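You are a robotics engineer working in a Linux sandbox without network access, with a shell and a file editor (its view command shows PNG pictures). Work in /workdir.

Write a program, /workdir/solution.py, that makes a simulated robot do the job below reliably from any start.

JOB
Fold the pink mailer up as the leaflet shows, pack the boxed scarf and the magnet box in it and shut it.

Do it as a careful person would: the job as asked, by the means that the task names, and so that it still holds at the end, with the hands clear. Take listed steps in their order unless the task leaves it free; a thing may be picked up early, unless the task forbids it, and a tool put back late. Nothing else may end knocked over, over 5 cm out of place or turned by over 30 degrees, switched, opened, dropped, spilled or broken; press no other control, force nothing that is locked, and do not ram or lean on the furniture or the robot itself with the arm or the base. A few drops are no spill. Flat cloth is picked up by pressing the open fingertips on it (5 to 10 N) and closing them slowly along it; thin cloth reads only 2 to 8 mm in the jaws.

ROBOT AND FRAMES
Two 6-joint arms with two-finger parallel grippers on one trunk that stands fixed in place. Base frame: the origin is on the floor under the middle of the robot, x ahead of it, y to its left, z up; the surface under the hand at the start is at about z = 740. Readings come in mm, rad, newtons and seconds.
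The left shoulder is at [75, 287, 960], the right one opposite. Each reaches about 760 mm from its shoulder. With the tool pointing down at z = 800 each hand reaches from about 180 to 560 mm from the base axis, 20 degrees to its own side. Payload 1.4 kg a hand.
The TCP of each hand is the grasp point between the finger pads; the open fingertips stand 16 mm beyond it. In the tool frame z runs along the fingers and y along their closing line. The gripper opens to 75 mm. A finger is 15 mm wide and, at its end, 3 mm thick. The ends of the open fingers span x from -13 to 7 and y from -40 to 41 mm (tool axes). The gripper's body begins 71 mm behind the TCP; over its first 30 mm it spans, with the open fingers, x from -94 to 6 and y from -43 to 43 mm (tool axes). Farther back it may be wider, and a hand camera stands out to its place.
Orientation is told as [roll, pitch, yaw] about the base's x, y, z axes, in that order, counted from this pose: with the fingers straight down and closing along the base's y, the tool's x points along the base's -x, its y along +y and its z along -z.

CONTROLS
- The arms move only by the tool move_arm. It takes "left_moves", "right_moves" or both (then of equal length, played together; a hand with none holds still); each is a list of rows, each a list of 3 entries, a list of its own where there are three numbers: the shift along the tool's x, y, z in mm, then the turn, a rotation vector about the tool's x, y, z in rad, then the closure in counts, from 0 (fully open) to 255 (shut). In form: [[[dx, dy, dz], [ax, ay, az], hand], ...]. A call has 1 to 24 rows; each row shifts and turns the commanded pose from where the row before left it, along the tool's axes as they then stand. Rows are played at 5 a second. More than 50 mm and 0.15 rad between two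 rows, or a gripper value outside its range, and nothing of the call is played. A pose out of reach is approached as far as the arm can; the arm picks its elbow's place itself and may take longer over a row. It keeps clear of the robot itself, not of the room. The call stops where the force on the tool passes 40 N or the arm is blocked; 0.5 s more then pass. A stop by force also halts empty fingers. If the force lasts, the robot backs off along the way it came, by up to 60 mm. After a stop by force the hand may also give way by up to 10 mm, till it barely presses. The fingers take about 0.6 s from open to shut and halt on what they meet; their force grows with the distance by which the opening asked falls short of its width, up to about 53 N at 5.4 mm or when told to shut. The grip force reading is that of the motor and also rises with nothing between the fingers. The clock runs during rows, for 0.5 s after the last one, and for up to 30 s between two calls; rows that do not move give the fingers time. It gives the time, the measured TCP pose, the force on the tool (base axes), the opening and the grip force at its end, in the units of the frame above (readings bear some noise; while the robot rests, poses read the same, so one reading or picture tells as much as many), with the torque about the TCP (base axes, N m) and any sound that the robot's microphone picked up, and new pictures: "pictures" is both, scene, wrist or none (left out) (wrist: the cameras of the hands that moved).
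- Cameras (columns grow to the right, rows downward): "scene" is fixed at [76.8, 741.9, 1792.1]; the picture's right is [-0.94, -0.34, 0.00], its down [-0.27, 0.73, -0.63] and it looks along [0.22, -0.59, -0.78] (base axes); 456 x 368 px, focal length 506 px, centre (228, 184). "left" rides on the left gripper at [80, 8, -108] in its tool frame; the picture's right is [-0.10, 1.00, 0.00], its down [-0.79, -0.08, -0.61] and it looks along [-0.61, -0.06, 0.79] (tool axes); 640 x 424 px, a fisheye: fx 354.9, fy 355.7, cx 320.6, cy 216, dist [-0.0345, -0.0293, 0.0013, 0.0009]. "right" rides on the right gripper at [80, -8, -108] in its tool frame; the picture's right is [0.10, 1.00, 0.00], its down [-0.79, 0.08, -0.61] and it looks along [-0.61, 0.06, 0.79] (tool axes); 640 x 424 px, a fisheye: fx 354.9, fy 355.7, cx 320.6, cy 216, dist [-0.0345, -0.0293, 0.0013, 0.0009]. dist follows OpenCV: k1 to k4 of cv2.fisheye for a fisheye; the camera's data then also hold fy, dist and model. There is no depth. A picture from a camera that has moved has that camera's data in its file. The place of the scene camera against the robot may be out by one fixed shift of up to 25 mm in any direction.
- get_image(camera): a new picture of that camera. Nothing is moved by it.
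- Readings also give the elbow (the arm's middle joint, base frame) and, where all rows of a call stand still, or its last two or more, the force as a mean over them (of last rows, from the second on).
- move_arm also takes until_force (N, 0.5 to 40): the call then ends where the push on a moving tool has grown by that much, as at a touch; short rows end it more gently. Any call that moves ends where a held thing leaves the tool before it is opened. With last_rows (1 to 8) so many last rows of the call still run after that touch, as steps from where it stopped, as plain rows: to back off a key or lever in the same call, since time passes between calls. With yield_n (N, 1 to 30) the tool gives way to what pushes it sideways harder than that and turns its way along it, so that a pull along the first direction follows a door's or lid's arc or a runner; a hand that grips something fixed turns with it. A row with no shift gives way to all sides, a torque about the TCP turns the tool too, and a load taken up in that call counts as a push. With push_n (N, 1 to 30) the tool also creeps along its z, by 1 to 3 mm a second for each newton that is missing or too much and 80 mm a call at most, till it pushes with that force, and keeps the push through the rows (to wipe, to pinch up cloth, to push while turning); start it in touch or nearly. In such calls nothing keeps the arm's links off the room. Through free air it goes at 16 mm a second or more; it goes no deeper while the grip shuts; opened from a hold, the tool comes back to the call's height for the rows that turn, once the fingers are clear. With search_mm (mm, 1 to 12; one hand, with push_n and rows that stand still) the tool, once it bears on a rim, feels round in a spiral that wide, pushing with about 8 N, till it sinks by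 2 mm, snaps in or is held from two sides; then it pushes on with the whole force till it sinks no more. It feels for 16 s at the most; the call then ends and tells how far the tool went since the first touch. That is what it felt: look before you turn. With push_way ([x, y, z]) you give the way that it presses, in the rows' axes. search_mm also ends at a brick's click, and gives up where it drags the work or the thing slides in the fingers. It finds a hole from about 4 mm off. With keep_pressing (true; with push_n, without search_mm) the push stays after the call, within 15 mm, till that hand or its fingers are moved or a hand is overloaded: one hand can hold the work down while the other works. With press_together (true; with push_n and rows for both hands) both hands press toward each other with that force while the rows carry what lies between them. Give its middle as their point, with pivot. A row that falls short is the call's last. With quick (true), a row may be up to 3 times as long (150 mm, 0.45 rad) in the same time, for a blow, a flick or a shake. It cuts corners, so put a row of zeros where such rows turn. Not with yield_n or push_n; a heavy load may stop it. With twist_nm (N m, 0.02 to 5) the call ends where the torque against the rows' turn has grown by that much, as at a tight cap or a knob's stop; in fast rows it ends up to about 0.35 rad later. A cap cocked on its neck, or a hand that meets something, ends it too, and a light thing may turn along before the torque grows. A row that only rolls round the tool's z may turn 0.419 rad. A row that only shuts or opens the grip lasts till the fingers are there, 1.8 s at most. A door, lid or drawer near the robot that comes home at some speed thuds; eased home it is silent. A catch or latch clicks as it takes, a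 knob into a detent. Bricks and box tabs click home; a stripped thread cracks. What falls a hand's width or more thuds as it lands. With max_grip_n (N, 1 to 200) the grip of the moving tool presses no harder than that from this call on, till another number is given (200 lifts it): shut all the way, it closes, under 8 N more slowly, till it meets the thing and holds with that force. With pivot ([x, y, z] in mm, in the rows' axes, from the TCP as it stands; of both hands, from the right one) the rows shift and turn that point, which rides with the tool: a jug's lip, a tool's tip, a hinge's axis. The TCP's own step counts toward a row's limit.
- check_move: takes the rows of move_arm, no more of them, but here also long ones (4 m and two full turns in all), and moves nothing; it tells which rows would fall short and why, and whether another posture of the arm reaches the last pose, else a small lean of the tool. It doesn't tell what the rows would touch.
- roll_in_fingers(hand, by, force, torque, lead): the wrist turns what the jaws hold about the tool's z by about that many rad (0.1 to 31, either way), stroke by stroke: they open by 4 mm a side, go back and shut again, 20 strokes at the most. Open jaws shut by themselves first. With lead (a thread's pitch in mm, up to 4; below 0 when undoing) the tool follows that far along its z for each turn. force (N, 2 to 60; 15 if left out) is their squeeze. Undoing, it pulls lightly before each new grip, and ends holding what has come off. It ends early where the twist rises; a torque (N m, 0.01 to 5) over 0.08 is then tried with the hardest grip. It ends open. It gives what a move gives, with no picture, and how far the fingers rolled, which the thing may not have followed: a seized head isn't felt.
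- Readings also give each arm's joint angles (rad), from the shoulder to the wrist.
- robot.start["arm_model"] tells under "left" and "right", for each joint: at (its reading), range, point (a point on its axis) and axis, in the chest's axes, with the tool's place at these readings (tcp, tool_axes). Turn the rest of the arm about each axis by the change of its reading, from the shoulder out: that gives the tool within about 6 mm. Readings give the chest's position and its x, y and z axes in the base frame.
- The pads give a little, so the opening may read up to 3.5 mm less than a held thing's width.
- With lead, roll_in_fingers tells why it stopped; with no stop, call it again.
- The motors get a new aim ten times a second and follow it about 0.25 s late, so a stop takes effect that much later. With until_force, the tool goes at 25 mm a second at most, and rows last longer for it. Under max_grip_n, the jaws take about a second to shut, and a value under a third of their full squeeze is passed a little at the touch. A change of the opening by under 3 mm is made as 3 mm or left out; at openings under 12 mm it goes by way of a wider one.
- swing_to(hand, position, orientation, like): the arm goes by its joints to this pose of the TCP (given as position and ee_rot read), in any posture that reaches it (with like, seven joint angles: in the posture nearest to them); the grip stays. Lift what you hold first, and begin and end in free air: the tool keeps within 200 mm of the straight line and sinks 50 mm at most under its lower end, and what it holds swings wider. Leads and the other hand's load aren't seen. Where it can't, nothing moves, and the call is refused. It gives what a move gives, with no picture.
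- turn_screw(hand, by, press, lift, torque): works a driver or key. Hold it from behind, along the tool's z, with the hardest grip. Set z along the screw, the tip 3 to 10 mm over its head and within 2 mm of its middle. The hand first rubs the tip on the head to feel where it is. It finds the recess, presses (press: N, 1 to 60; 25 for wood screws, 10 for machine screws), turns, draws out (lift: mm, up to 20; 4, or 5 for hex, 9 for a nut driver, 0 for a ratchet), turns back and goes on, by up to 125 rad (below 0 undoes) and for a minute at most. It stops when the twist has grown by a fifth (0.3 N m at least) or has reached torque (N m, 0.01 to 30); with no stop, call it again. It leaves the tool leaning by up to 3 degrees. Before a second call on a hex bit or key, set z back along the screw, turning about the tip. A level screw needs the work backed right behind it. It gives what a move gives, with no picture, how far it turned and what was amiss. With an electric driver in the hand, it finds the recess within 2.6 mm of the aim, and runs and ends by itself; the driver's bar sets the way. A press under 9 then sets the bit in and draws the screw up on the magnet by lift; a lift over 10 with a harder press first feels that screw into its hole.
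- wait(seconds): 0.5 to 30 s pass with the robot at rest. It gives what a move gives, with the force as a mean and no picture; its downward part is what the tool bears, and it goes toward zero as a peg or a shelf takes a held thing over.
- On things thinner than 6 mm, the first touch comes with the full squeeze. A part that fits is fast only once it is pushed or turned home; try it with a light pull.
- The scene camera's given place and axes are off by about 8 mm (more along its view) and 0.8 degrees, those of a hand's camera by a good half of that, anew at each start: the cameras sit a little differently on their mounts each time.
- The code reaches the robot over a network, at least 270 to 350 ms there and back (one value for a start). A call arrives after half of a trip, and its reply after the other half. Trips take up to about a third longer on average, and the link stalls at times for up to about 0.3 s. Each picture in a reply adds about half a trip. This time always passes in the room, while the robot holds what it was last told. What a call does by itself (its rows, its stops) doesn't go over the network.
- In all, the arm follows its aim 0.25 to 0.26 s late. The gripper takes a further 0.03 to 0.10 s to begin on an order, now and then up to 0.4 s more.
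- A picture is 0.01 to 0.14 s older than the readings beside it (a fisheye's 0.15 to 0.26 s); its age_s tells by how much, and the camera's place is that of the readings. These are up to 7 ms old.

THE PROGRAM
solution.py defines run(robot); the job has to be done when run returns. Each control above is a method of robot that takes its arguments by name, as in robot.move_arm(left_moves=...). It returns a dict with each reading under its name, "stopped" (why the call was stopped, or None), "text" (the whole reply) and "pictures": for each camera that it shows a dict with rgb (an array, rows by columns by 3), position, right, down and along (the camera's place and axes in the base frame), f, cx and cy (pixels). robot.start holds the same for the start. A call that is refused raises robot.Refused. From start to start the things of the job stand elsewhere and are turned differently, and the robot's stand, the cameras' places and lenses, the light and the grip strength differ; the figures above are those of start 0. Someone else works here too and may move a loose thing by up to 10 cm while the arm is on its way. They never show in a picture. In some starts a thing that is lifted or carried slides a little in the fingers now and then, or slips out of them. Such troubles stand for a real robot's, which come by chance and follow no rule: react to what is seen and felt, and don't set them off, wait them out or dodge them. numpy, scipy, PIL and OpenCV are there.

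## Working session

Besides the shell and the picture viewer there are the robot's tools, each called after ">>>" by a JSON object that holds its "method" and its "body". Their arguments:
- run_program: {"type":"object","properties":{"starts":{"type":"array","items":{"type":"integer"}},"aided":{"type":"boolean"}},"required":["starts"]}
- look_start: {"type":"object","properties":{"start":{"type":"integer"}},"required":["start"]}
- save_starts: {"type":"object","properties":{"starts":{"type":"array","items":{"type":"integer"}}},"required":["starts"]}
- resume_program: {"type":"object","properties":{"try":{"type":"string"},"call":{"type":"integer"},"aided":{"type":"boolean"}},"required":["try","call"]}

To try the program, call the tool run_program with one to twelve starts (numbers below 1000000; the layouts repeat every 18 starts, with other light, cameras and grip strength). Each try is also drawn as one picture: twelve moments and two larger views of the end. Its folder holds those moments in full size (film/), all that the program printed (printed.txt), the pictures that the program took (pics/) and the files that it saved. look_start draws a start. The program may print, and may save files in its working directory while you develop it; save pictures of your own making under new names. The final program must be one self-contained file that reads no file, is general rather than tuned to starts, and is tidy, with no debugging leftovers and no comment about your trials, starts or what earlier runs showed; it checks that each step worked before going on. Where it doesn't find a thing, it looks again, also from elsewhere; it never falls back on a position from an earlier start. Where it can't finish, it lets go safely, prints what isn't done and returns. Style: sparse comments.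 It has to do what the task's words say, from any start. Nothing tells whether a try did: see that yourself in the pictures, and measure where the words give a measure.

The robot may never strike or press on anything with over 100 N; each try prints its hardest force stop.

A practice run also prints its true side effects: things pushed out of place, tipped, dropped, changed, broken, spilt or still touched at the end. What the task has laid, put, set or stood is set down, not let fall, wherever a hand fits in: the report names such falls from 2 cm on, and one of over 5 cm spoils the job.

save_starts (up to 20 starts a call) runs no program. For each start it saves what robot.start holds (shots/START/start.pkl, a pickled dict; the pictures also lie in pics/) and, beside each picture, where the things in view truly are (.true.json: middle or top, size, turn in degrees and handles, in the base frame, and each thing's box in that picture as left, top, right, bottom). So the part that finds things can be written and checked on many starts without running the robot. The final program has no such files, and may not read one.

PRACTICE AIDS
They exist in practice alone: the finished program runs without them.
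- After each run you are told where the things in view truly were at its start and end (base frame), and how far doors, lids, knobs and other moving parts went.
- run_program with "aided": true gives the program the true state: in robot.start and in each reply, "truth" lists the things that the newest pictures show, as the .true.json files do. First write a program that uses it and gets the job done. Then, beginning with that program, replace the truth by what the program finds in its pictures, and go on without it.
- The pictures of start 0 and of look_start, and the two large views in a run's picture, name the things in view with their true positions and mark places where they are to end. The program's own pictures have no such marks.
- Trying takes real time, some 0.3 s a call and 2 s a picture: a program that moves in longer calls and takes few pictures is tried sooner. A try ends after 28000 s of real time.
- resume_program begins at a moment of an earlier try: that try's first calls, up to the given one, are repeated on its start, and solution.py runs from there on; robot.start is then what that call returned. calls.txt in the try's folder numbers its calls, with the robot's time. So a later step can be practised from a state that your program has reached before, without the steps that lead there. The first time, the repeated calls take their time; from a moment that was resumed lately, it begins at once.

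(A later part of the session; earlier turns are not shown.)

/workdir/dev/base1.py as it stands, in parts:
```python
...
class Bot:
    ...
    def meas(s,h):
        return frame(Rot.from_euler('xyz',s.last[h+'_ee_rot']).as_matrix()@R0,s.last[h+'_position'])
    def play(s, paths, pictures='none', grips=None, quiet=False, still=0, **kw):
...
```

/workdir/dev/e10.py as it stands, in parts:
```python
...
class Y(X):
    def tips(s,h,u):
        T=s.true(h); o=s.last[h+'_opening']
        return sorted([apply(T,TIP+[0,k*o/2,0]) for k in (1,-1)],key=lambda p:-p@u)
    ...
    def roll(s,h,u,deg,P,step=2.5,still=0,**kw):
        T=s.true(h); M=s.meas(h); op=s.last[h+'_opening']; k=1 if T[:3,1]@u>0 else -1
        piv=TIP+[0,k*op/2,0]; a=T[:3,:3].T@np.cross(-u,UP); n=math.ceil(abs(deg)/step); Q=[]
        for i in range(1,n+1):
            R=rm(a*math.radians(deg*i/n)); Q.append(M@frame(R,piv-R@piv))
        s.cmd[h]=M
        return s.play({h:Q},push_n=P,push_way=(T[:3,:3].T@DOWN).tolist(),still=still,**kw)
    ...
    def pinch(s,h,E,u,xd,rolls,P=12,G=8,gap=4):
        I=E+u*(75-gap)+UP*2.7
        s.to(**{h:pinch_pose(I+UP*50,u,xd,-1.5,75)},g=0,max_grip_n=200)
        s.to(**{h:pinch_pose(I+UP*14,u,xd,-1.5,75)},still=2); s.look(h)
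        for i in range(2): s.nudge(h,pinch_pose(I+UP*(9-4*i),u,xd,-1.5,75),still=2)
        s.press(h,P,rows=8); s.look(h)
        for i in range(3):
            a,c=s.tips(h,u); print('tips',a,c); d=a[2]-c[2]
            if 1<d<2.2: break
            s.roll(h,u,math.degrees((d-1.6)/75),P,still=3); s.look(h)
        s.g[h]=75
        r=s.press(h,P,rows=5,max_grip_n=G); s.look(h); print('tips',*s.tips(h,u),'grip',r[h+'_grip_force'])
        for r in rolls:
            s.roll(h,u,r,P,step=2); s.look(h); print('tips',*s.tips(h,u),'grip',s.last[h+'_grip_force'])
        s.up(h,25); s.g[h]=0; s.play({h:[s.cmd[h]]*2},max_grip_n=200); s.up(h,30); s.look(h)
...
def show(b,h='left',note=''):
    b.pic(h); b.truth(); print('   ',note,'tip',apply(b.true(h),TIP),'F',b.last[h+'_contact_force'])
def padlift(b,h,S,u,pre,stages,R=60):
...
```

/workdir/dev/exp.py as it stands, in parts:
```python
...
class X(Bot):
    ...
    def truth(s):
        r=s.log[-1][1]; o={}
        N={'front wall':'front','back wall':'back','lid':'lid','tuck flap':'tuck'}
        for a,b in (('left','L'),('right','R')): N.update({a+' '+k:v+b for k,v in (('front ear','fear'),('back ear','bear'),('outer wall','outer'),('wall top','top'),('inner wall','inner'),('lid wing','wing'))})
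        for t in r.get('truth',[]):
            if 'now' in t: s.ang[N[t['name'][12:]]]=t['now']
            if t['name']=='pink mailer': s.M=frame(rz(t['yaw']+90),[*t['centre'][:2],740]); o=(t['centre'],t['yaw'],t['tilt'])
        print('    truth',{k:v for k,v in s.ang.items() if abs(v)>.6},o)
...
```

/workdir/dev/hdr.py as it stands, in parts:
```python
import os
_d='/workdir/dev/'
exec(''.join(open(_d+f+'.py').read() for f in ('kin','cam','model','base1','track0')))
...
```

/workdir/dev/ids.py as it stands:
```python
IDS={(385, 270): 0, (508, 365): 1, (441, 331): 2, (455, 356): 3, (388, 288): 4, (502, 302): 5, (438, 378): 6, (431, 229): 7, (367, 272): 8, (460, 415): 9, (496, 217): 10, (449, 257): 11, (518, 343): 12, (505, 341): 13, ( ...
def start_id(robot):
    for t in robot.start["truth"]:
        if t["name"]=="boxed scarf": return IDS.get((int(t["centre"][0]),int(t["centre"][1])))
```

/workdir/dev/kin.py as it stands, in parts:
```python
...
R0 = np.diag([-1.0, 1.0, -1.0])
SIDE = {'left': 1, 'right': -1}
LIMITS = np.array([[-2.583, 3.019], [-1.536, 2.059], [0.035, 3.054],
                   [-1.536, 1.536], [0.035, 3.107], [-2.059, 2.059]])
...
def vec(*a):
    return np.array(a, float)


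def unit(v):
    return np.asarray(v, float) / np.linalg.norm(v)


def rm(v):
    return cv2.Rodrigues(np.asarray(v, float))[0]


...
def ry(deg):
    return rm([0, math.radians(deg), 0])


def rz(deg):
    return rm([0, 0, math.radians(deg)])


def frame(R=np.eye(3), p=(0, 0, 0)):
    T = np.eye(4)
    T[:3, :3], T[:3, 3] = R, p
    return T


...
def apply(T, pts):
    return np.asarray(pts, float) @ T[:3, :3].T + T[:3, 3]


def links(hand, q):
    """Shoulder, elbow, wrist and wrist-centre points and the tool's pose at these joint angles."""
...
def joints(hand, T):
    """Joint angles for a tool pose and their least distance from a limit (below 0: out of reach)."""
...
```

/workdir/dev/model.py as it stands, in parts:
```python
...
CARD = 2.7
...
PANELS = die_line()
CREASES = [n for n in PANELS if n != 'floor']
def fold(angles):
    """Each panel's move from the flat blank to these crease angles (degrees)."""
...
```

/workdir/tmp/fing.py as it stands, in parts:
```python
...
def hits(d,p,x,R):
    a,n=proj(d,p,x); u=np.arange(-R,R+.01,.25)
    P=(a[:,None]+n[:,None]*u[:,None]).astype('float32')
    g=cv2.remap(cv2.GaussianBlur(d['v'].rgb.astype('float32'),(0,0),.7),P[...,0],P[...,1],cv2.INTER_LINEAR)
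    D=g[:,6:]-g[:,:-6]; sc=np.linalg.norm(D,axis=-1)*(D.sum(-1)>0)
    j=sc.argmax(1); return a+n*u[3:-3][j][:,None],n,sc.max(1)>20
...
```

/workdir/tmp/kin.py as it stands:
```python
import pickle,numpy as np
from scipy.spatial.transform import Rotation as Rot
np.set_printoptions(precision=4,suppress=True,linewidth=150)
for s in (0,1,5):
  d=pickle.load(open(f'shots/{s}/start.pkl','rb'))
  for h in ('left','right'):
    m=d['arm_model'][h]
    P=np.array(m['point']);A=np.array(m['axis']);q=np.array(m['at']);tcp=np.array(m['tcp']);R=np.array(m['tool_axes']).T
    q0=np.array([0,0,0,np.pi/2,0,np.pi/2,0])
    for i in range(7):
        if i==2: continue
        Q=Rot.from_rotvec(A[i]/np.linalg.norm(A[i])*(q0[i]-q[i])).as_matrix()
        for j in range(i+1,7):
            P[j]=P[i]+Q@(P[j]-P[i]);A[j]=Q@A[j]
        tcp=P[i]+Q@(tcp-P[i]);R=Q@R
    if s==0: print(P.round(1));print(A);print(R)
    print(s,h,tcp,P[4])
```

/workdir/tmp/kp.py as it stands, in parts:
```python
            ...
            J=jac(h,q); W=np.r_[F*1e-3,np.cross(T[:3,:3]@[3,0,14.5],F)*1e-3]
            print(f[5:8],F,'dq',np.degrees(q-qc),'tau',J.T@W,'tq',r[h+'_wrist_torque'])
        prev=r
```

```bash
cd /workdir; for s in 1 3 15; do echo == $s; grep -E "truth|tip[s ]|grip|!|UNRE" runs/012_start$s/out.txt | grep -v look | sed 's/(\[.*//' | cut -c1-170 | uniq | tail -n +2 | tr -s ' ' | paste -sd' ' | sed 's/ truth /\n/g'; done
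```

```text
== 1

{'outerL': 0.7}  tips [-48.2 56.5 12.1] [-121.6 68. 2.1] 
{'front': 1.0}   lift 21 tip [-61.2 55. 27.8] F [-0.9, 0.1, -3.7] 
{'front': 1.0}   lift 51 tip [-43.5 54.7 52.4] F [-0.8, 0.4, -2.9] 
{'front': 1.0}  tips [-44.8 58.5 12.9] [-118.2 69.4 2.1] 
{}   lift 21 tip [-56. 58.1 28.3] F [-0.9, -0.7, -3.1] 
{}   lift 51 tip [-35.5 57.8 54.9] F [-3.6, 0.8, -0.6] 
{} 
== 3
tips [-71.4 64.5 9.6] [-82.8 138. 1.6] 
{'fearL': 18.8}   lift 24 tip [-79.4 92.3 21. ] F [1.9, 4.6, -4.7] 
{'fearL': 46.5}   lift 52 tip [-78.8 81.3 40.9] F [1.0, 5.0, -0.2] 
{'fearL': 20.0}  
{'fearL': 91.7}   top 95 tip [-79.2 83. 34.4] F [0.8, 1.5, -3.7] 
{'fearL': 47.7}   free tip [-80. 119.2 3.7] F [-2.8, -1.1, 2.6] 
{'fearL': 91.7}   top 95 tip [-79.4 83.5 34.2] F [1.1, 0.7, -3.5] 
{'fearL': 49.8}   free tip [-81. 119.6 3.7] F [-3.4, -1.5, 3.6] 
{'fearL': 91.2}   top 95 tip [-79.8 84. 33.7] F [0.9, 1.1, -3.9] 
{'fearL': 90.6}   held 3 tip [-79.8 84.5 33.6] F [1.7, 1.3, -3.7] 
{'fearL': 50.6}   free tip [-80.1 119.4 3.7] F [-3.2, -1.0, 3.4] 
{'fearL': 92.2}   top 95 tip [-79.9 83.7 34.4] F [2.6, 0.8, -3.6] 
{'fearL': 91.8}   held 10 tip [-79.8 83.3 34.3] F [1.8, -0.1, -2.1] 
{'fearL': 51.4}   free tip [-81.4 119.7 3.4] F [-3.0, -1.6, 3.8] 
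{'fearL': 93.1}   top 95 tip [-79.8 82.8 34.6] F [-0.8, 1.4, -1.2] 
{'fearL': 93.2}   held 30 tip [-80.8 82.7 34.7] F [-0.1, 1.3, -0.8] 
{'fearL': 52.6}   free tip [-79.6 119.5 4.6] F [-1.6, -1.1, 3.3] 
{'fearL': 136.3}   top 135 tip [-78.3 57. 28.5] F [-4.5, 2.9, 2.5] 
{'fearL': 72.8}   free tip [-79.8 117.4 11.9] F [-3.4, -1.3, 3.1] 
{'fearL': 135.0}   top 135 tip [-78.9 58.4 28.3] F [-4.0, 2.9, 2.4] 
{'fearL': 135.9}   held 20 tip [-78.7 57.5 28. ] F [-1.7, 2.1, 2.2] 
{'fearL': 80.5}   free tip [-81.2 117.2 12. ] F [-2.5, -1.0, 2.8]
== 15
tips [-70.9 65. 9.4] [-81.9 138.7 1.3] 
{'fearL': 19.6}   lift 24 tip [-77.4 92.2 21.4] F [0.2, 5.1, -3.7] 
{'fearL': 46.0}   lift 52 tip [-77.7 80. 40.4] F [1.3, 4.4, -1.1] 
{'fearL': 19.6}  
{'fearL': 53.7}   top 60 tip [-76.7 105.5 26.9] F [0.6, 2.1, -3.9] 
{'fearL': 26.2}   free tip [-79. 120.9 2.5] F [-2.8, -1.0, 3.8] 
{'fearL': 76.7}   top 90 tip [-78. 89.3 32.7] F [1.2, 1.6, -4.0] 
{'fearL': 39.6}   free tip [-79.4 121.8 3.2] F [-3.6, -0.3, 3.0] 
{'fearL': 39.6}   later tip [-79.8 120.9 3.1] F [-1.3, -0.2, 3.0] 
{'fearL': 99.9}   top 110 tip [-77.7 76.9 33.4] F [-3.1, 2.2, 1.3] 
{'fearL': 52.5}   free tip [-78.8 121.4 7. ] F [-3.7, -1.4, 3.1] 
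{'fearL': 126.5}   top 130 tip [-75.8 62.9 30.4] F [-4.5, 3.9, 2.5] 
{'fearL': 66.9}   free tip [-79.1 119.4 11. ] F [-2.9, -0.2, 3.0] 
{'fearL': 148.7}   top 150 tip [-76.7 53.7 21.6] F [-3.9, 2.7, 2.2] 
{'fearL': 80.1}   free tip [-79.2 118.5 15.7] F [-2.9, -1.5, 3.7] 
{'fearL': 172.0}   top 175 tip [-77.2 46.8 9.2] F [-3.8, 2.9, 9.8] 
{'fearL': 94.2}   free tip [-79. 116.6 19.3] F [-3.5, 0.1, 3.3] 
{'fearL': 94.2}   later tip [-78.6 115.5 19.4] F [-2.2, -0.7, 2.0] 
{'fearL': 94.2}   tip [-81.1 51.8 37.9] F [-0.6, -0.3, 2.0] 
{'fearL': 46.9}   back tip [-80. 100.4 32. ] F [-0.8, -0.9, -3.4] 
{'fearL': 73.3}   free tip [-76.9 58.3 27.4] F [-4.2, 3.7, 2.2] 
{'fearL': 23.4}   back tip [-78.9 114. 21.9] F [0.1, -1.0, 1.6] 
{'fearL': 53.1}   free tip [-76.9 61.8 27.4] F [-3.4, 4.8, 1.9] 
{'fearL': 2.1}   back tip [-79.2 121.3 7.2] F [-1.1, -1.4, 2.6] 
{'fearL': 31.3}   free tip [-75.5 62. 29. ] F [-4.1, 3.6, 1.6]
```

```bash
cd /workdir; cat > dev/sim.py <<'EOF'
# my own rough replica of the cell, for designing motions
import mujoco, copy, pickle
from scipy.spatial import ConvexHull
exec(''.join(open('/workdir/dev/'+f+'.py').read() for f in ('kin','cam','model')))
KP=vec(300,300,300,28,18,12); DEAD=np.radians([.08,.25,.2,.55,.55,.5])
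NAMES={'front':'front wall','back':'back wall','lid':'lid','tuck':'tuck flap'}
for a,b in (('left','L'),('right','R')): NAMES.update({v+b:a+' '+k for k,v in (('front ear','fear'),('back ear','bear'),('outer wall','outer'),('wall top','top'),('inner wall','inner'),('lid wing','wing'))})
LEN={'front':170,'back':170,'lid':155,'tuck':144,'fear':55,'bear':55,'outer':110,'top':103,'inner':102,'wing':95}
def S(v,k=1e-3): return ' '.join('%.6g'%(x*k) for x in np.ravel(v))
def finger_hulls(s):
    sec=[(14.5,-3,7.5,1.6),(12.5,-6,9,2.4),(-15,-36,9,6),(-36,-60,9,13),(-50,-96,9,21),(-57,-96,9,22)]
    out=[]
    for grp in (sec[:3],sec[2:4],sec[3:]):
        out.append([(x,s*y,z) for z,a,b,t in grp for x in (a,b) for y in (0,t)])
    return out
def build(M,items,mu):
    asset='';n=[0]
    def mesh(P,**kw):
        nonlocal asset; n[0]+=1; asset+=f'<mesh name="m{n[0]}" vertex="{S(P)}"/>'
        return f'<geom type="mesh" mesh="m{n[0]}" '+' '.join(f'{k}="{v}"' for k,v in kw.items())+'/>'
    def panel(name):
        par,at,axis,ol=PANELS[name]; ol=np.array(ol,float)[:,:2]
        x=f'<body name="{name}"'+(f' pos="{S(M[:3,3])}" euler="0 0 {math.atan2(M[1,0],M[0,0])}"><freejoint/>' if par is None else '>')
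        if par: x+=f'<joint name="{name}" pos="{S([*at,CARD/2])}" axis="{axis[0]} {axis[1]} 0" armature="2e-5" damping="1e-3" range="-2 3.08"/>'
        x+=mesh([(*p,z) for p in ol for z in (0,CARD)],name=name,density=190,contype=1,conaffinity=15,rgba='1 .6 .7 1')
        return x+''.join(panel(k) for k in CREASES if PANELS[k][0]==name)+'</body>'
    def arm(h):
        s=SIDE[h]; ct=2 if s>0 else 4; ca=15-ct
        J=lambda i,ax:f'<joint name="{h}{i}" axis="{ax}" frictionloss="{KP[i]*DEAD[i]}" damping="{KP[i]*.06}" armature="{.05 if i<3 else .01}" solimpfriction="0.99 0.999 0.001" solreffriction="0.004 1"/>'
        G=lambda t,nm:f'<geom name="{h}_{nm}" {t} contype="{ct}" conaffinity="{ca}" density="400" rgba=".3 .3 .3 1"/>'
        cap=lambda a,b,r,nm:G(f'type="capsule" fromto="{S([*a,*b])}" size="{r/1e3}"',nm)
        box=lambda a,b,nm:G(f'type="box" pos="{S((vec(*a)+b)/2)}" size="{S((vec(*b)-a)/2)}"',nm)
        B=lambda p,e='':f'<body pos="{S(p)}" gravcomp="1" {e}>'
        x=B([60,300*s,960])+J(0,'0 0 1')+'<inertial pos="0 0 0" mass=".5" diaginertia=".001 .001 .001"/>'
        x+=B([20,0,0])+J(1,'0 1 0')+cap([0,0,30],[0,0,264],32,'upper')
        x+=B([0,0,264])+J(2,'0 1 0')+cap([0,0,0],[245,0,60],30,'fore')
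        x+=B([245,0,60])+J(3,'0 1 0')+cap([0,0,0],[0,0,35],30,'w1')+cap([0,0,45],[74,0,45],28,'w2')
        x+=B([74,0,0])+J(4,'0 0 1')+J(5,'1 0 0')+'<inertial pos="0 0 0" mass=".2" diaginertia=".0002 .0002 .0002"/>'
        x+=B(ry(90)@[44,0,166.3],f'euler="0 {math.pi/2} 0" name="{h}"')
        x+=G(f'type="cylinder" fromto="{S([-44,0,-87,-44,0,-198])}" size=".029"','motor')+box([-93,-45,-87],[6,45,-62],'rail')
        x+=cap([-20,0,-120],[70,8*s,-120],4,'stalk')+box([63,8*s-18,-132],[96,8*s+18,-102],'cam')
        for k in (1,-1):
            x+=f'<body gravcomp="1"><joint name="{h}f{k}" type="slide" axis="0 {k} 0" range="0 .0375" damping="60" armature=".5"/>'
            for i,H in enumerate(finger_hulls(k)): x+=mesh(H,name=f'{h}_fing{k}_{i}',contype=ct,conaffinity=ca,friction=f'{mu[0]} .003 .0001',condim=4,density=500,rgba='.2 .2 .2 1')
            x+='</body>'
        return x+'</body>'*6
    w=f'<geom name="table" type="box" pos="{S([M[0,3]-140+400,0,720])}" size=".4 .8 .02" contype="8" conaffinity="7" rgba=".6 .75 .6 1"/>'
    w+='<geom name="slab" type="box" pos=".0575 0 .8625" size=".1175 .43 .0275" contype="8" conaffinity="7" rgba=".2 .2 .2 1"/>'
    w+=f'<geom name="leaflet" type="box" pos="{S([M[0,3]+310+80,M[1,3],740+120])}" euler="0 .55 0" size=".003 .21 .135" contype="8" conaffinity="7" rgba=".9 .9 .8 1"/>'
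    w+=panel('floor')+arm('left')+arm('right')
    for nm,(p,yaw,size,col) in items.items():
        w+=f'<body name="{nm}" pos="{S([*p,740+size[2]/2])}" euler="0 0 {math.radians(yaw)}"><freejoint/><geom name="{nm}" type="box" size="{S(size,5e-4)}" mass=".04" contype="1" conaffinity="15" rgba="{col} 1"/></body>'
    act=''.join(f'<position joint="{h}{i}" kp="{KP[i]}"/>' for h in SIDE for i in range(6))+''.join(f'<position joint="{h}f1" kp="40000" forcerange="-106 106"/>' for h in SIDE)
    eq=''.join(f'<joint joint1="{h}f1" joint2="{h}f-1" solref=".003 1"/>' for h in SIDE)
    eq+=''.join(f'<joint name="k{n}" joint1="{n}" polycoef="{math.pi/2} 0 0 0 0" active="false" solref=".01 1"/>' for n in CREASES if n[:-1] in('outer','top','inner'))
    ex=''.join(f'<exclude body1="outer{k}" body2="inner{k}"/>' for k in 'LR')
    return mujoco.MjModel.from_xml_string(f'<mujoco><compiler angle="radian"/><option timestep=".001" integrator="implicitfast" cone="elliptic" impratio="10"><flag multiccd="enable"/></option><default><geom friction="{mu[1]} .002 .0001" solref=".004 1" solimp=".99 .999 .001"/></default><asset>{asset}</asset><worldbody>{w}</worldbody><actuator>{act}</actuator><equality>{eq}</equality><contact>{ex}</contact></mujoco>')
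def q2m(h,q): s=SIDE[h]; return vec(-s*q[0],q[1],q[2]-math.pi/2,q[3],s*(q[4]-math.pi/2),-s*q[5])
def m2q(h,m): s=SIDE[h]; return vec(-s*m[0],m[1],m[2]+math.pi/2,m[3],s*m[4]+math.pi/2,-s*m[5])
def jacob(h,q):
    T=links(h,q)[-1]; J=np.zeros((6,6))
    for i in range(6):
        U=links(h,q+np.eye(6)[i]*1e-5)[-1]; J[:3,i]=(U[:3,3]-T[:3,3])/1e-2; D=U[:3,:3]@T[:3,:3].T; J[3:,i]=vec(D[2,1],D[0,2],D[1,0])/1e-5
    return J
class Sim:
    class Refused(Exception): pass
    def __init__(s,at=(431,20),seed=0,mp=.5,mu=(1.2,.45),off=1.5,yaw=0):
        s.args=dict(at=at,seed=seed,mp=mp,mu=mu,off=off,yaw=yaw)
        s.rng=r=np.random.default_rng(seed); M=frame(rz(yaw),[*at,740]); at=vec(*at)
        s.items={'boxed scarf':(at+[r.uniform(25,80),r.uniform(325,370)],r.uniform(-118,-60),(120,54,18),'.5 .6 .9'),'magnet box':(at+[r.uniform(27,70),-320],r.uniform(-110,-70),(72,46,16),'.9 .85 .7')}
        s.m=m=build(M,s.items,mu); s.d=d=mujoco.MjData(m)
        s.adr={h:m.joint(h+'0').qposadr[0] for h in SIDE}
        s.cj=[m.joint(n).id for n in CREASES]; s.ca=m.jnt_qposadr[s.cj]
        s.Mp=mp*1e-3*np.array([LEN[n.rstrip('LR')] for n in CREASES])
        s.z=z=dict(mx=np.zeros(16),rest=np.zeros(16),off={h:np.radians(r.normal(size=6)*off) for h in SIDE},cmd={},g={h:0 for h in SIDE},keep={},lim={h:200 for h in SIDE})
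        for h,p in (('left',[262,75,1008]),('right',[285,-174,1007])):
            z['cmd'][h]=frame(R0,p); a=s.adr[h]; d.qpos[a:a+6]=q2m(h,joints(h,z['cmd'][h])[0]+z['off'][h]); d.qpos[a+6:a+8]=.0375; s.aim(h,z['cmd'][h],0)
        s.hits={}; s.film=[]; s.sound=[]; s.tick(); s.start=s.reply(); s.calls=0
    def dump(s): return pickle.dumps((s.args,s.d.qpos.copy(),s.d.ctrl.copy(),s.d.eq_active.copy(),s.d.time,s.z))
    @staticmethod
    def load(b):
        a,qp,ct,eq,t,z=pickle.loads(b); s=Sim(**a); s.d.qpos[:]=qp; s.d.ctrl[:]=ct; s.d.eq_active[:]=eq; s.d.time=t; s.z=z; s.d.qvel[:]=0; s.tick(); s.start=s.reply(); return s
    def aim(s,h,T,g):
        q,sl=joints(h,T); i=0 if h=='left' else 1
        s.d.ctrl[6*i:6*i+6]=q2m(h,np.clip(q,LIMITS[:,0],LIMITS[:,1])+s.z['off'][h])
        now=s.d.qpos[s.adr[h]+6]; want=.0375*(1-g/255)-(.003 if g>=255 else 0); c=s.d.ctrl[12+i]
        s.d.ctrl[12+i]=max(np.clip(want,c-.00125,c+.00125) if s.d.time else want,now-s.z['lim'][h]*2/40000-.00005); return sl
    def q(s,h): a=s.adr[h]; return m2q(h,s.d.qpos[a:a+6])
    def read(s,h): return links(h,s.q(h)-s.z['off'][h])[-1]
    def force(s,h):
        i=0 if h=='left' else 1; tau=KP*(s.q(h)-m2q(h,s.d.ctrl[6*i:6*i+6])); return np.linalg.solve(jacob(h,s.q(h)).T,tau)
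    def touch(s,h):
        b=s.m.body(h).id; mujoco.mj_rnePostConstraint(s.m,s.d); return s.d.cfrc_ext[b:b+3,3:].sum(0)
    def angles(s): return dict(zip(CREASES,np.degrees(s.d.qpos[s.ca])))
    def body(s,n): b=s.d.body(n); return frame(b.xmat.reshape(3,3).copy(),b.xpos*1e3)
    def tick(s):
        z=s.z; th=np.degrees(s.d.qpos[s.ca]); up=th>z['mx']
        z['mx']=np.where(up,th,z['mx']); z['rest']=np.where(up,np.maximum(z['rest'],.58*(th-10)),z['rest'])
        dn=th<z['rest']-28; z['rest']=np.where(dn,th+28,z['rest']); z['mx']=np.where(dn,np.maximum(10+z['rest']/.58,z['rest']+28),z['mx'])
        mx=np.maximum(z['mx'],z['rest']+4); k=s.Mp*np.tanh(np.maximum(mx,4)/14)*(1+np.abs(mx)*.001)/np.radians(mx-z['rest'])
        s.m.jnt_stiffness[s.cj]=k; s.m.qpos_spring[s.ca]=np.radians(z['rest'])
        mujoco.mj_step(s.m,s.d,20)
        A=dict(zip(CREASES,th))
        for k in 'LR':
            if A['outer'+k]>80 and A['top'+k]+A['inner'+k]>165 and not s.d.eq_active[s.m.eq('kouter'+k).id]:
                p=apply(fold(A)['inner'+k],[0,217*(1 if k=='L' else -1),1.35])
                if abs(p[1])>79.5 and p[2]<3.5:
                    for n in ('outer','top','inner'): s.d.eq_active[s.m.eq('k'+n+k).id]=1
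                    s.sound.append('a click')
        if round(s.d.time*50)%3==0:
            f=np.zeros(6)
            for i,c in enumerate(s.d.contact):
                a,b=sorted((s.m.geom(c.geom1).name,s.m.geom(c.geom2).name),key=lambda n:n[:4] not in('left','righ'))
                if a[:4] in('left','righ'):
                    mujoco.mj_contactForce(s.m,s.d,i,f); a=a.replace('fing1','finger').replace('fing-1','finger')
                    if f[0]>.05: s.hits[a[0]+a[a.index('_'):]+':'+b]=max(s.hits.get(a[0]+a[a.index('_'):]+':'+b,0),f[0])
    def reply(s,stopped=None,text=''):
        r=dict(clock=s.d.time,stopped=stopped,text=text+''.join('\nsound: '+x for x in s.sound),pictures={}); s.sound=[]
        for h in SIDE:
            T=s.read(h); F=s.force(h); i=0 if h=='left' else 1
            r.update({h+'_position':T[:3,3].round(1).tolist(),h+'_ee_rot':Rot.from_matrix(T[:3,:3]@R0).as_euler('xyz').round(3).tolist(),h+'_contact_force':F[:3].round(1).tolist(),h+'_wrist_torque':F[3:].round(2).tolist(),
                h+'_opening':round(max(0,s.d.qpos[s.adr[h]+6]*2e3),1),h+'_grip_force':abs(s.d.actuator_force[12+i])/2})
        r['sim']=dict(M=s.body('floor'),ang=s.angles(),hand={h:s.body(h) for h in SIDE},items={n:s.body(n) for n in s.items})
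        return r
    def get_image(s,camera): s.wait(.5); return s.reply()
    def hold(s):
        for h,(n,way) in s.z['keep'].items():
            s.z['cmd'][h][:3,3]+=way*np.clip(1.5*(n+2+s.touch(h)@way),-16,16)*.02; s.aim(h,s.z['cmd'][h],s.z['g'][h])
    def wait(s,seconds):
        for i in range(int(min(seconds,2)*50)): s.hold(); s.tick()
        return s.reply()
    def move_arm(s,left_moves=None,right_moves=None,pictures='none',push_n=None,push_way=(0,0,1),keep_pressing=False,max_grip_n=None,until_force=None):
        rows={h:r for h,r in (('left',left_moves),('right',right_moves)) if r}; z=s.z; text=''; s.calls+=1
        N=len(next(iter(rows.values()))); assert 1<=N<=24
        for h in rows:
            z['keep'].pop(h,None); assert len(rows[h])==N
            if max_grip_n: z['lim'][h]=max_grip_n
            for d,w,g in rows[h]: assert np.linalg.norm(d)<=50 and np.linalg.norm(w)<=.15 and 0<=g<=255,(d,w,g)
        way={h:z['cmd'][h][:3,:3]@unit(push_way) for h in rows}; f0={h:s.force(h)[:3] for h in rows}
        for i in range(N+3):
            sub=10 if i<N else 8
            if i<N and until_force: sub=max(10,int(max(np.linalg.norm(r[i][0]) for r in rows.values())*2))
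            if i<N and any(abs(r[i][2]-z['g'][h])>60 and not np.any(r[i][:2]) for h,r in rows.items()): sub=35
            for k in range(sub):
                for h,r in rows.items():
                    if i<N:
                        if k==0: z['g'][h]=r[i][2]
                        R=rm(vec(*r[i][1])/sub); d=rm(-vec(*r[i][1])*k/sub)@r[i][0]/sub; z['cmd'][h]=z['cmd'][h]@frame(R,d)
                    if push_n: z['cmd'][h][:3,3]+=way[h]*np.clip(1.5*(push_n+2+s.touch(h)@way[h]),-16,16)*.02
                    if s.aim(h,z['cmd'][h],z['g'][h])<0 and not text: text=f'{h} hand out of reach row {i+1}'
                s.hold(); s.tick()
                if k%5==4:
                    for h in rows:
                        F=s.touch(h)
                        if np.linalg.norm(F)>40 or (until_force and np.linalg.norm(F)>until_force):
                            for g in rows: z['cmd'][g]=s.read(g); s.aim(g,z['cmd'][g],z['g'][g])
                            s.wait(.5); return s.reply('force',f'stopped in row {i+1} ({h}) by force')
            if s.film is not None and i<N: s.film.append((s.d.qpos.copy(),s.calls))
        for h in rows:
            if keep_pressing: z['keep'][h]=(push_n,way[h])
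            if text: z['cmd'][h]=s.read(h)
        return s.reply(None,text)
    def shapes(s):
        if not hasattr(s,'_sh'):
            s._sh=[]; m=s.m
            for g in range(m.ngeom):
                t,sz=m.geom_type[g],m.geom_size[g]
                if m.geom(g).name in('table',): continue
                if t==7: i=m.geom_dataid[g]; V=m.mesh_vert[m.mesh_vertadr[i]:][:m.mesh_vertnum[i]].astype(float)
                elif t==6: V=np.array([(a,b,c) for a in(1,-1) for b in(1,-1) for c in(1,-1)])*sz
                else: V=np.array([(sz[0]*math.cos(a),sz[0]*math.sin(a),c*sz[1]) for a in np.arange(10)*.628 for c in(1,-1)])
                H=ConvexHull(V); s._sh.append((g,V,H.simplices,H.equations[:,:3]))
        return s._sh
    def draw(s,az,el,qpos=None,size=330,span=420,at=(0,0,70),skip=('slab','leaflet')):
        d=mujoco.MjData(s.m); d.qpos[:]=s.d.qpos if qpos is None else qpos; mujoco.mj_kinematics(s.m,d)
        c=vec(*s.args['at'],740)+at; R=(rz(az)@ry(el)).T; zb=np.full((size,size),1e9,'float32'); im=np.full((size,size,3),235,'uint8'); ids=np.zeros((size,size),'uint8')
        for g,V,F,Nn in s.shapes():
            if s.m.geom(g).name in skip: continue
            X=d.geom_xmat[g].reshape(3,3); P=((V@X.T+d.geom_xpos[g])*1e3-c)@R.T; n=Nn@X.T@R.T; px=size/2-P[:,1:]*size/span
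            col=s.m.geom_rgba[g,2::-1]*255
            if s.m.geom(g).name[:4]=='left': col=col+[90,40,10]
            if s.m.geom(g).name[:4]=='righ': col=col+[10,80,40]
            for f,nn in zip(F,n):
                if nn[0]>-1e-3: continue
                lo=np.clip(px[f].min(0).astype(int),0,size); hi=np.clip(px[f].max(0).astype(int)+2,0,size)
                if (hi<=lo).any(): continue
                mk=np.zeros((hi[1]-lo[1],hi[0]-lo[0]),'uint8'); cv2.fillConvexPoly(mk,((px[f]-lo)*16).astype('int32'),1,8,4)
                v,u=np.mgrid[lo[1]:hi[1],lo[0]:hi[0]]; Z=P[f[0],0]+((u-px[f[0],0])*nn[1]+(v-px[f[0],1])*nn[2])*span/size/nn[0]; Z=np.clip(Z,P[f,0].min(),P[f,0].max())
                sl=np.s_[lo[1]:hi[1],lo[0]:hi[0]]; k=(mk>0)&(Z<zb[sl]); zb[sl][k]=Z[k]; im[sl][k]=np.clip(col*(.55+.45*abs(nn@unit([-.8,.3,.5]))),0,255); ids[sl][k]=g
        e=(ids!=np.roll(ids,1,0))|(ids!=np.roll(ids,1,1)); im[e]=im[e]//2
        return im
    def sheet(s,frames,views=((0,30),(-90,10)),out='/workdir/tmp/a.png',cols=5,**kw):
        T=[]
        for i in frames:
            im=np.vstack([s.draw(*v,qpos=s.film[i][0],**kw) for v in views]); cv2.putText(im,f'{i} c{s.film[i][1]}',(3,14),0,.5,(0,0,200),1); T.append(im)
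        while len(T)%cols and len(T)>cols: T.append(T[0]*0)
        cv2.imwrite(out,np.vstack([np.hstack(T[i:i+cols]) for i in range(0,len(T),cols)]))
EOF
cat > tmp/t.py <<'EOF'
import time,sys
exec(open('dev/sim.py').read())
s=Sim(); t=time.time()
r=s.move_arm(left_moves=[[[-10,0,15],[0,0,0],0]]*12,right_moves=[[[-10,0,15],[0,0,0],255]]*12); print(time.time()-t,r['clock'],r['left_position'],r['right_opening'],r['left_contact_force'],s.hits)
print(s.body('left')-links('left',s.q('left'))[-1])
s.sheet([0,11],span=600)
EOF
python tmp/t.py
```

```text
0.42563509941101074 2.8999999999997916 [379.3, 75.7, 829.3] 0 [-9.8, 4.7, 1.5] {}
[[ 2.08120279e-08 -1.37764217e-07 -3.91923992e-07 -1.40487214e-04]
 [-1.51688156e-07  3.15789139e-09  2.50314881e-07  5.26744531e-05]
 [ 3.96708326e-07  2.51905754e-07  2.27665956e-08  3.07096356e-05]
 [ 0.00000000e+00  0.00000000e+00  0.00000000e+00  0.00000000e+00]]
```

View /workdir/tmp/a.png

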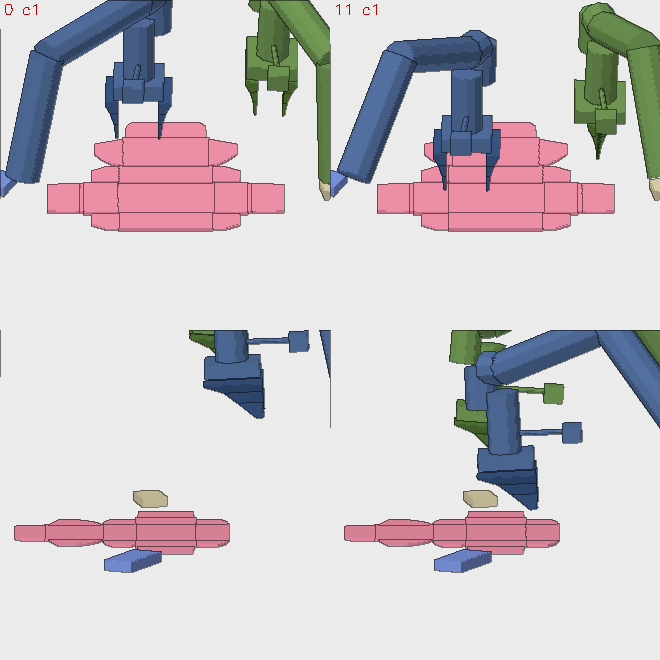

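```bash
cd /workdir && ls -la . dev runs && wc -l dev/*.py && cat mk.sh
```

```text
.:
total 64
drwxr-xr-x  8 agent agent  4096 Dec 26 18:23 .
drwxr-xr-x 22 root  root   4096 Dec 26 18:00 ..
drwxr-xr-x  2 agent agent  4096 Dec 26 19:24 dev
-rw-r--r--  1 agent agent   100 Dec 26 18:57 mk.sh
drwxr-xr-x  2 agent agent  4096 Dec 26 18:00 pics
drwxr-xr-x 22 agent agent  4096 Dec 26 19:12 runs
drwxr-xr-x 20 agent agent  4096 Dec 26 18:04 shots
-rw-r--r--  1 agent agent 25854 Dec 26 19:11 solution.py
drwxr-xr-x  3 agent agent  4096 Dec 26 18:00 start0
drwxr-xr-x  2 agent agent  4096 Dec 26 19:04 tmp

dev:
total 124
drwxr-xr-x 2 agent agent  4096 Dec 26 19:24 .
drwxr-xr-x 8 agent agent  4096 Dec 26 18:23 ..
-rw-r--r-- 1 agent agent  2135 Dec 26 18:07 base0.py
-rw-r--r-- 1 agent agent  3474 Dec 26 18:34 base1.py
-rw-r--r-- 1 agent agent  1379 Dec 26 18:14 cam.py
-rw-r--r-- 1 agent agent  1031 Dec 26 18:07 e1.py
-rw-r--r-- 1 agent agent  6083 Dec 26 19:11 e10.py
-rw-r--r-- 1 agent agent  1146 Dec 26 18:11 e2.py
-rw-r--r-- 1 agent agent  1072 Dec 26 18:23 e3.py
-rw-r--r-- 1 agent agent  1794 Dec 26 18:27 e4.py
-rw-r--r-- 1 agent agent  1491 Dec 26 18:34 e5.py
-rw-r--r-- 1 agent agent  1827 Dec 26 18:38 e6.py
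-rw-r--r-- 1 agent agent  2228 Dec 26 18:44 e7.py
-rw-r--r-- 1 agent agent  7594 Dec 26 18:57 e8.py
-rw-r--r-- 1 agent agent  6347 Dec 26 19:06 e9.py
-rw-r--r-- 1 agent agent  3047 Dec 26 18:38 exp.py
-rw-r--r-- 1 agent agent   671 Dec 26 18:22 hdr.py
-rw-r--r-- 1 agent agent   434 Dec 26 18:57 ids.py
-rw-r--r-- 1 agent agent  2604 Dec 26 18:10 kin.py
-rw-r--r-- 1 agent agent  3925 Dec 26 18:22 model.py
-rw-r--r-- 1 agent agent   728 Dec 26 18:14 sheet.py
-rw-r--r-- 1 agent agent 15499 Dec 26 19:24 sim.py
-rw-r--r-- 1 agent agent  4908 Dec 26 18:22 track0.py
-rw-r--r-- 1 agent agent  2631 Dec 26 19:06 y.py

runs:
total 88
drwxr-xr-x 22 agent agent 4096 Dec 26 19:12 .
drwxr-xr-x  8 agent agent 4096 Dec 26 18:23 ..
drwxr-xr-x  4 agent agent 4096 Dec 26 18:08 002_start0
drwxr-xr-x  4 agent agent 4096 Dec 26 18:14 003_start2
drwxr-xr-x  4 agent agent 4096 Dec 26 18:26 004_start2
drwxr-xr-x  4 agent agent 4096 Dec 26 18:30 005_start5
drwxr-xr-x  4 agent agent 4096 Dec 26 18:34 006_start5
drwxr-xr-x  4 agent agent 4096 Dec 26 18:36 007_start5
drwxr-xr-x  4 agent agent 4096 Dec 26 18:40 008_start5
drwxr-xr-x  4 agent agent 4096 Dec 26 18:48 009_start0
drwxr-xr-x  4 agent agent 4096 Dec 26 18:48 009_start1
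drwxr-xr-x  4 agent agent 4096 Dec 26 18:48 009_start9
drwxr-xr-x  4 agent agent 4096 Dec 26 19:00 010_start1
drwxr-xr-x  4 agent agent 4096 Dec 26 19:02 010_start15
drwxr-xr-x  4 agent agent 4096 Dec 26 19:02 010_start17
drwxr-xr-x  4 agent agent 4096 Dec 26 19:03 010_start3
drwxr-xr-x  4 agent agent 4096 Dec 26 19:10 011_start1
drwxr-xr-x  4 agent agent 4096 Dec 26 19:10 011_start15
drwxr-xr-x  4 agent agent 4096 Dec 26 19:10 011_start3
drwxr-xr-x  4 agent agent 4096 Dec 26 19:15 012_start1
drwxr-xr-x  4 agent agent 4096 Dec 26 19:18 012_start15
drwxr-xr-x  4 agent agent 4096 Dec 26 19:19 012_start3
   41 dev/base0.py
   63 dev/base1.py
   33 dev/cam.py
   20 dev/e1.py
  114 dev/e10.py
   22 dev/e2.py
   23 dev/e3.py
   34 dev/e4.py
   28 dev/e5.py
   32 dev/e6.py
   47 dev/e7.py
  130 dev/e8.py
  120 dev/e9.py
   47 dev/exp.py
   13 dev/hdr.py
    4 dev/ids.py
   91 dev/kin.py
   77 dev/model.py
   13 dev/sheet.py
  197 dev/sim.py
   85 dev/track0.py
   51 dev/y.py
 1285 total
cd /workdir/dev; cat kin.py cam.py model.py base1.py track0.py exp.py ids.py $1.py > ../solution.py
```

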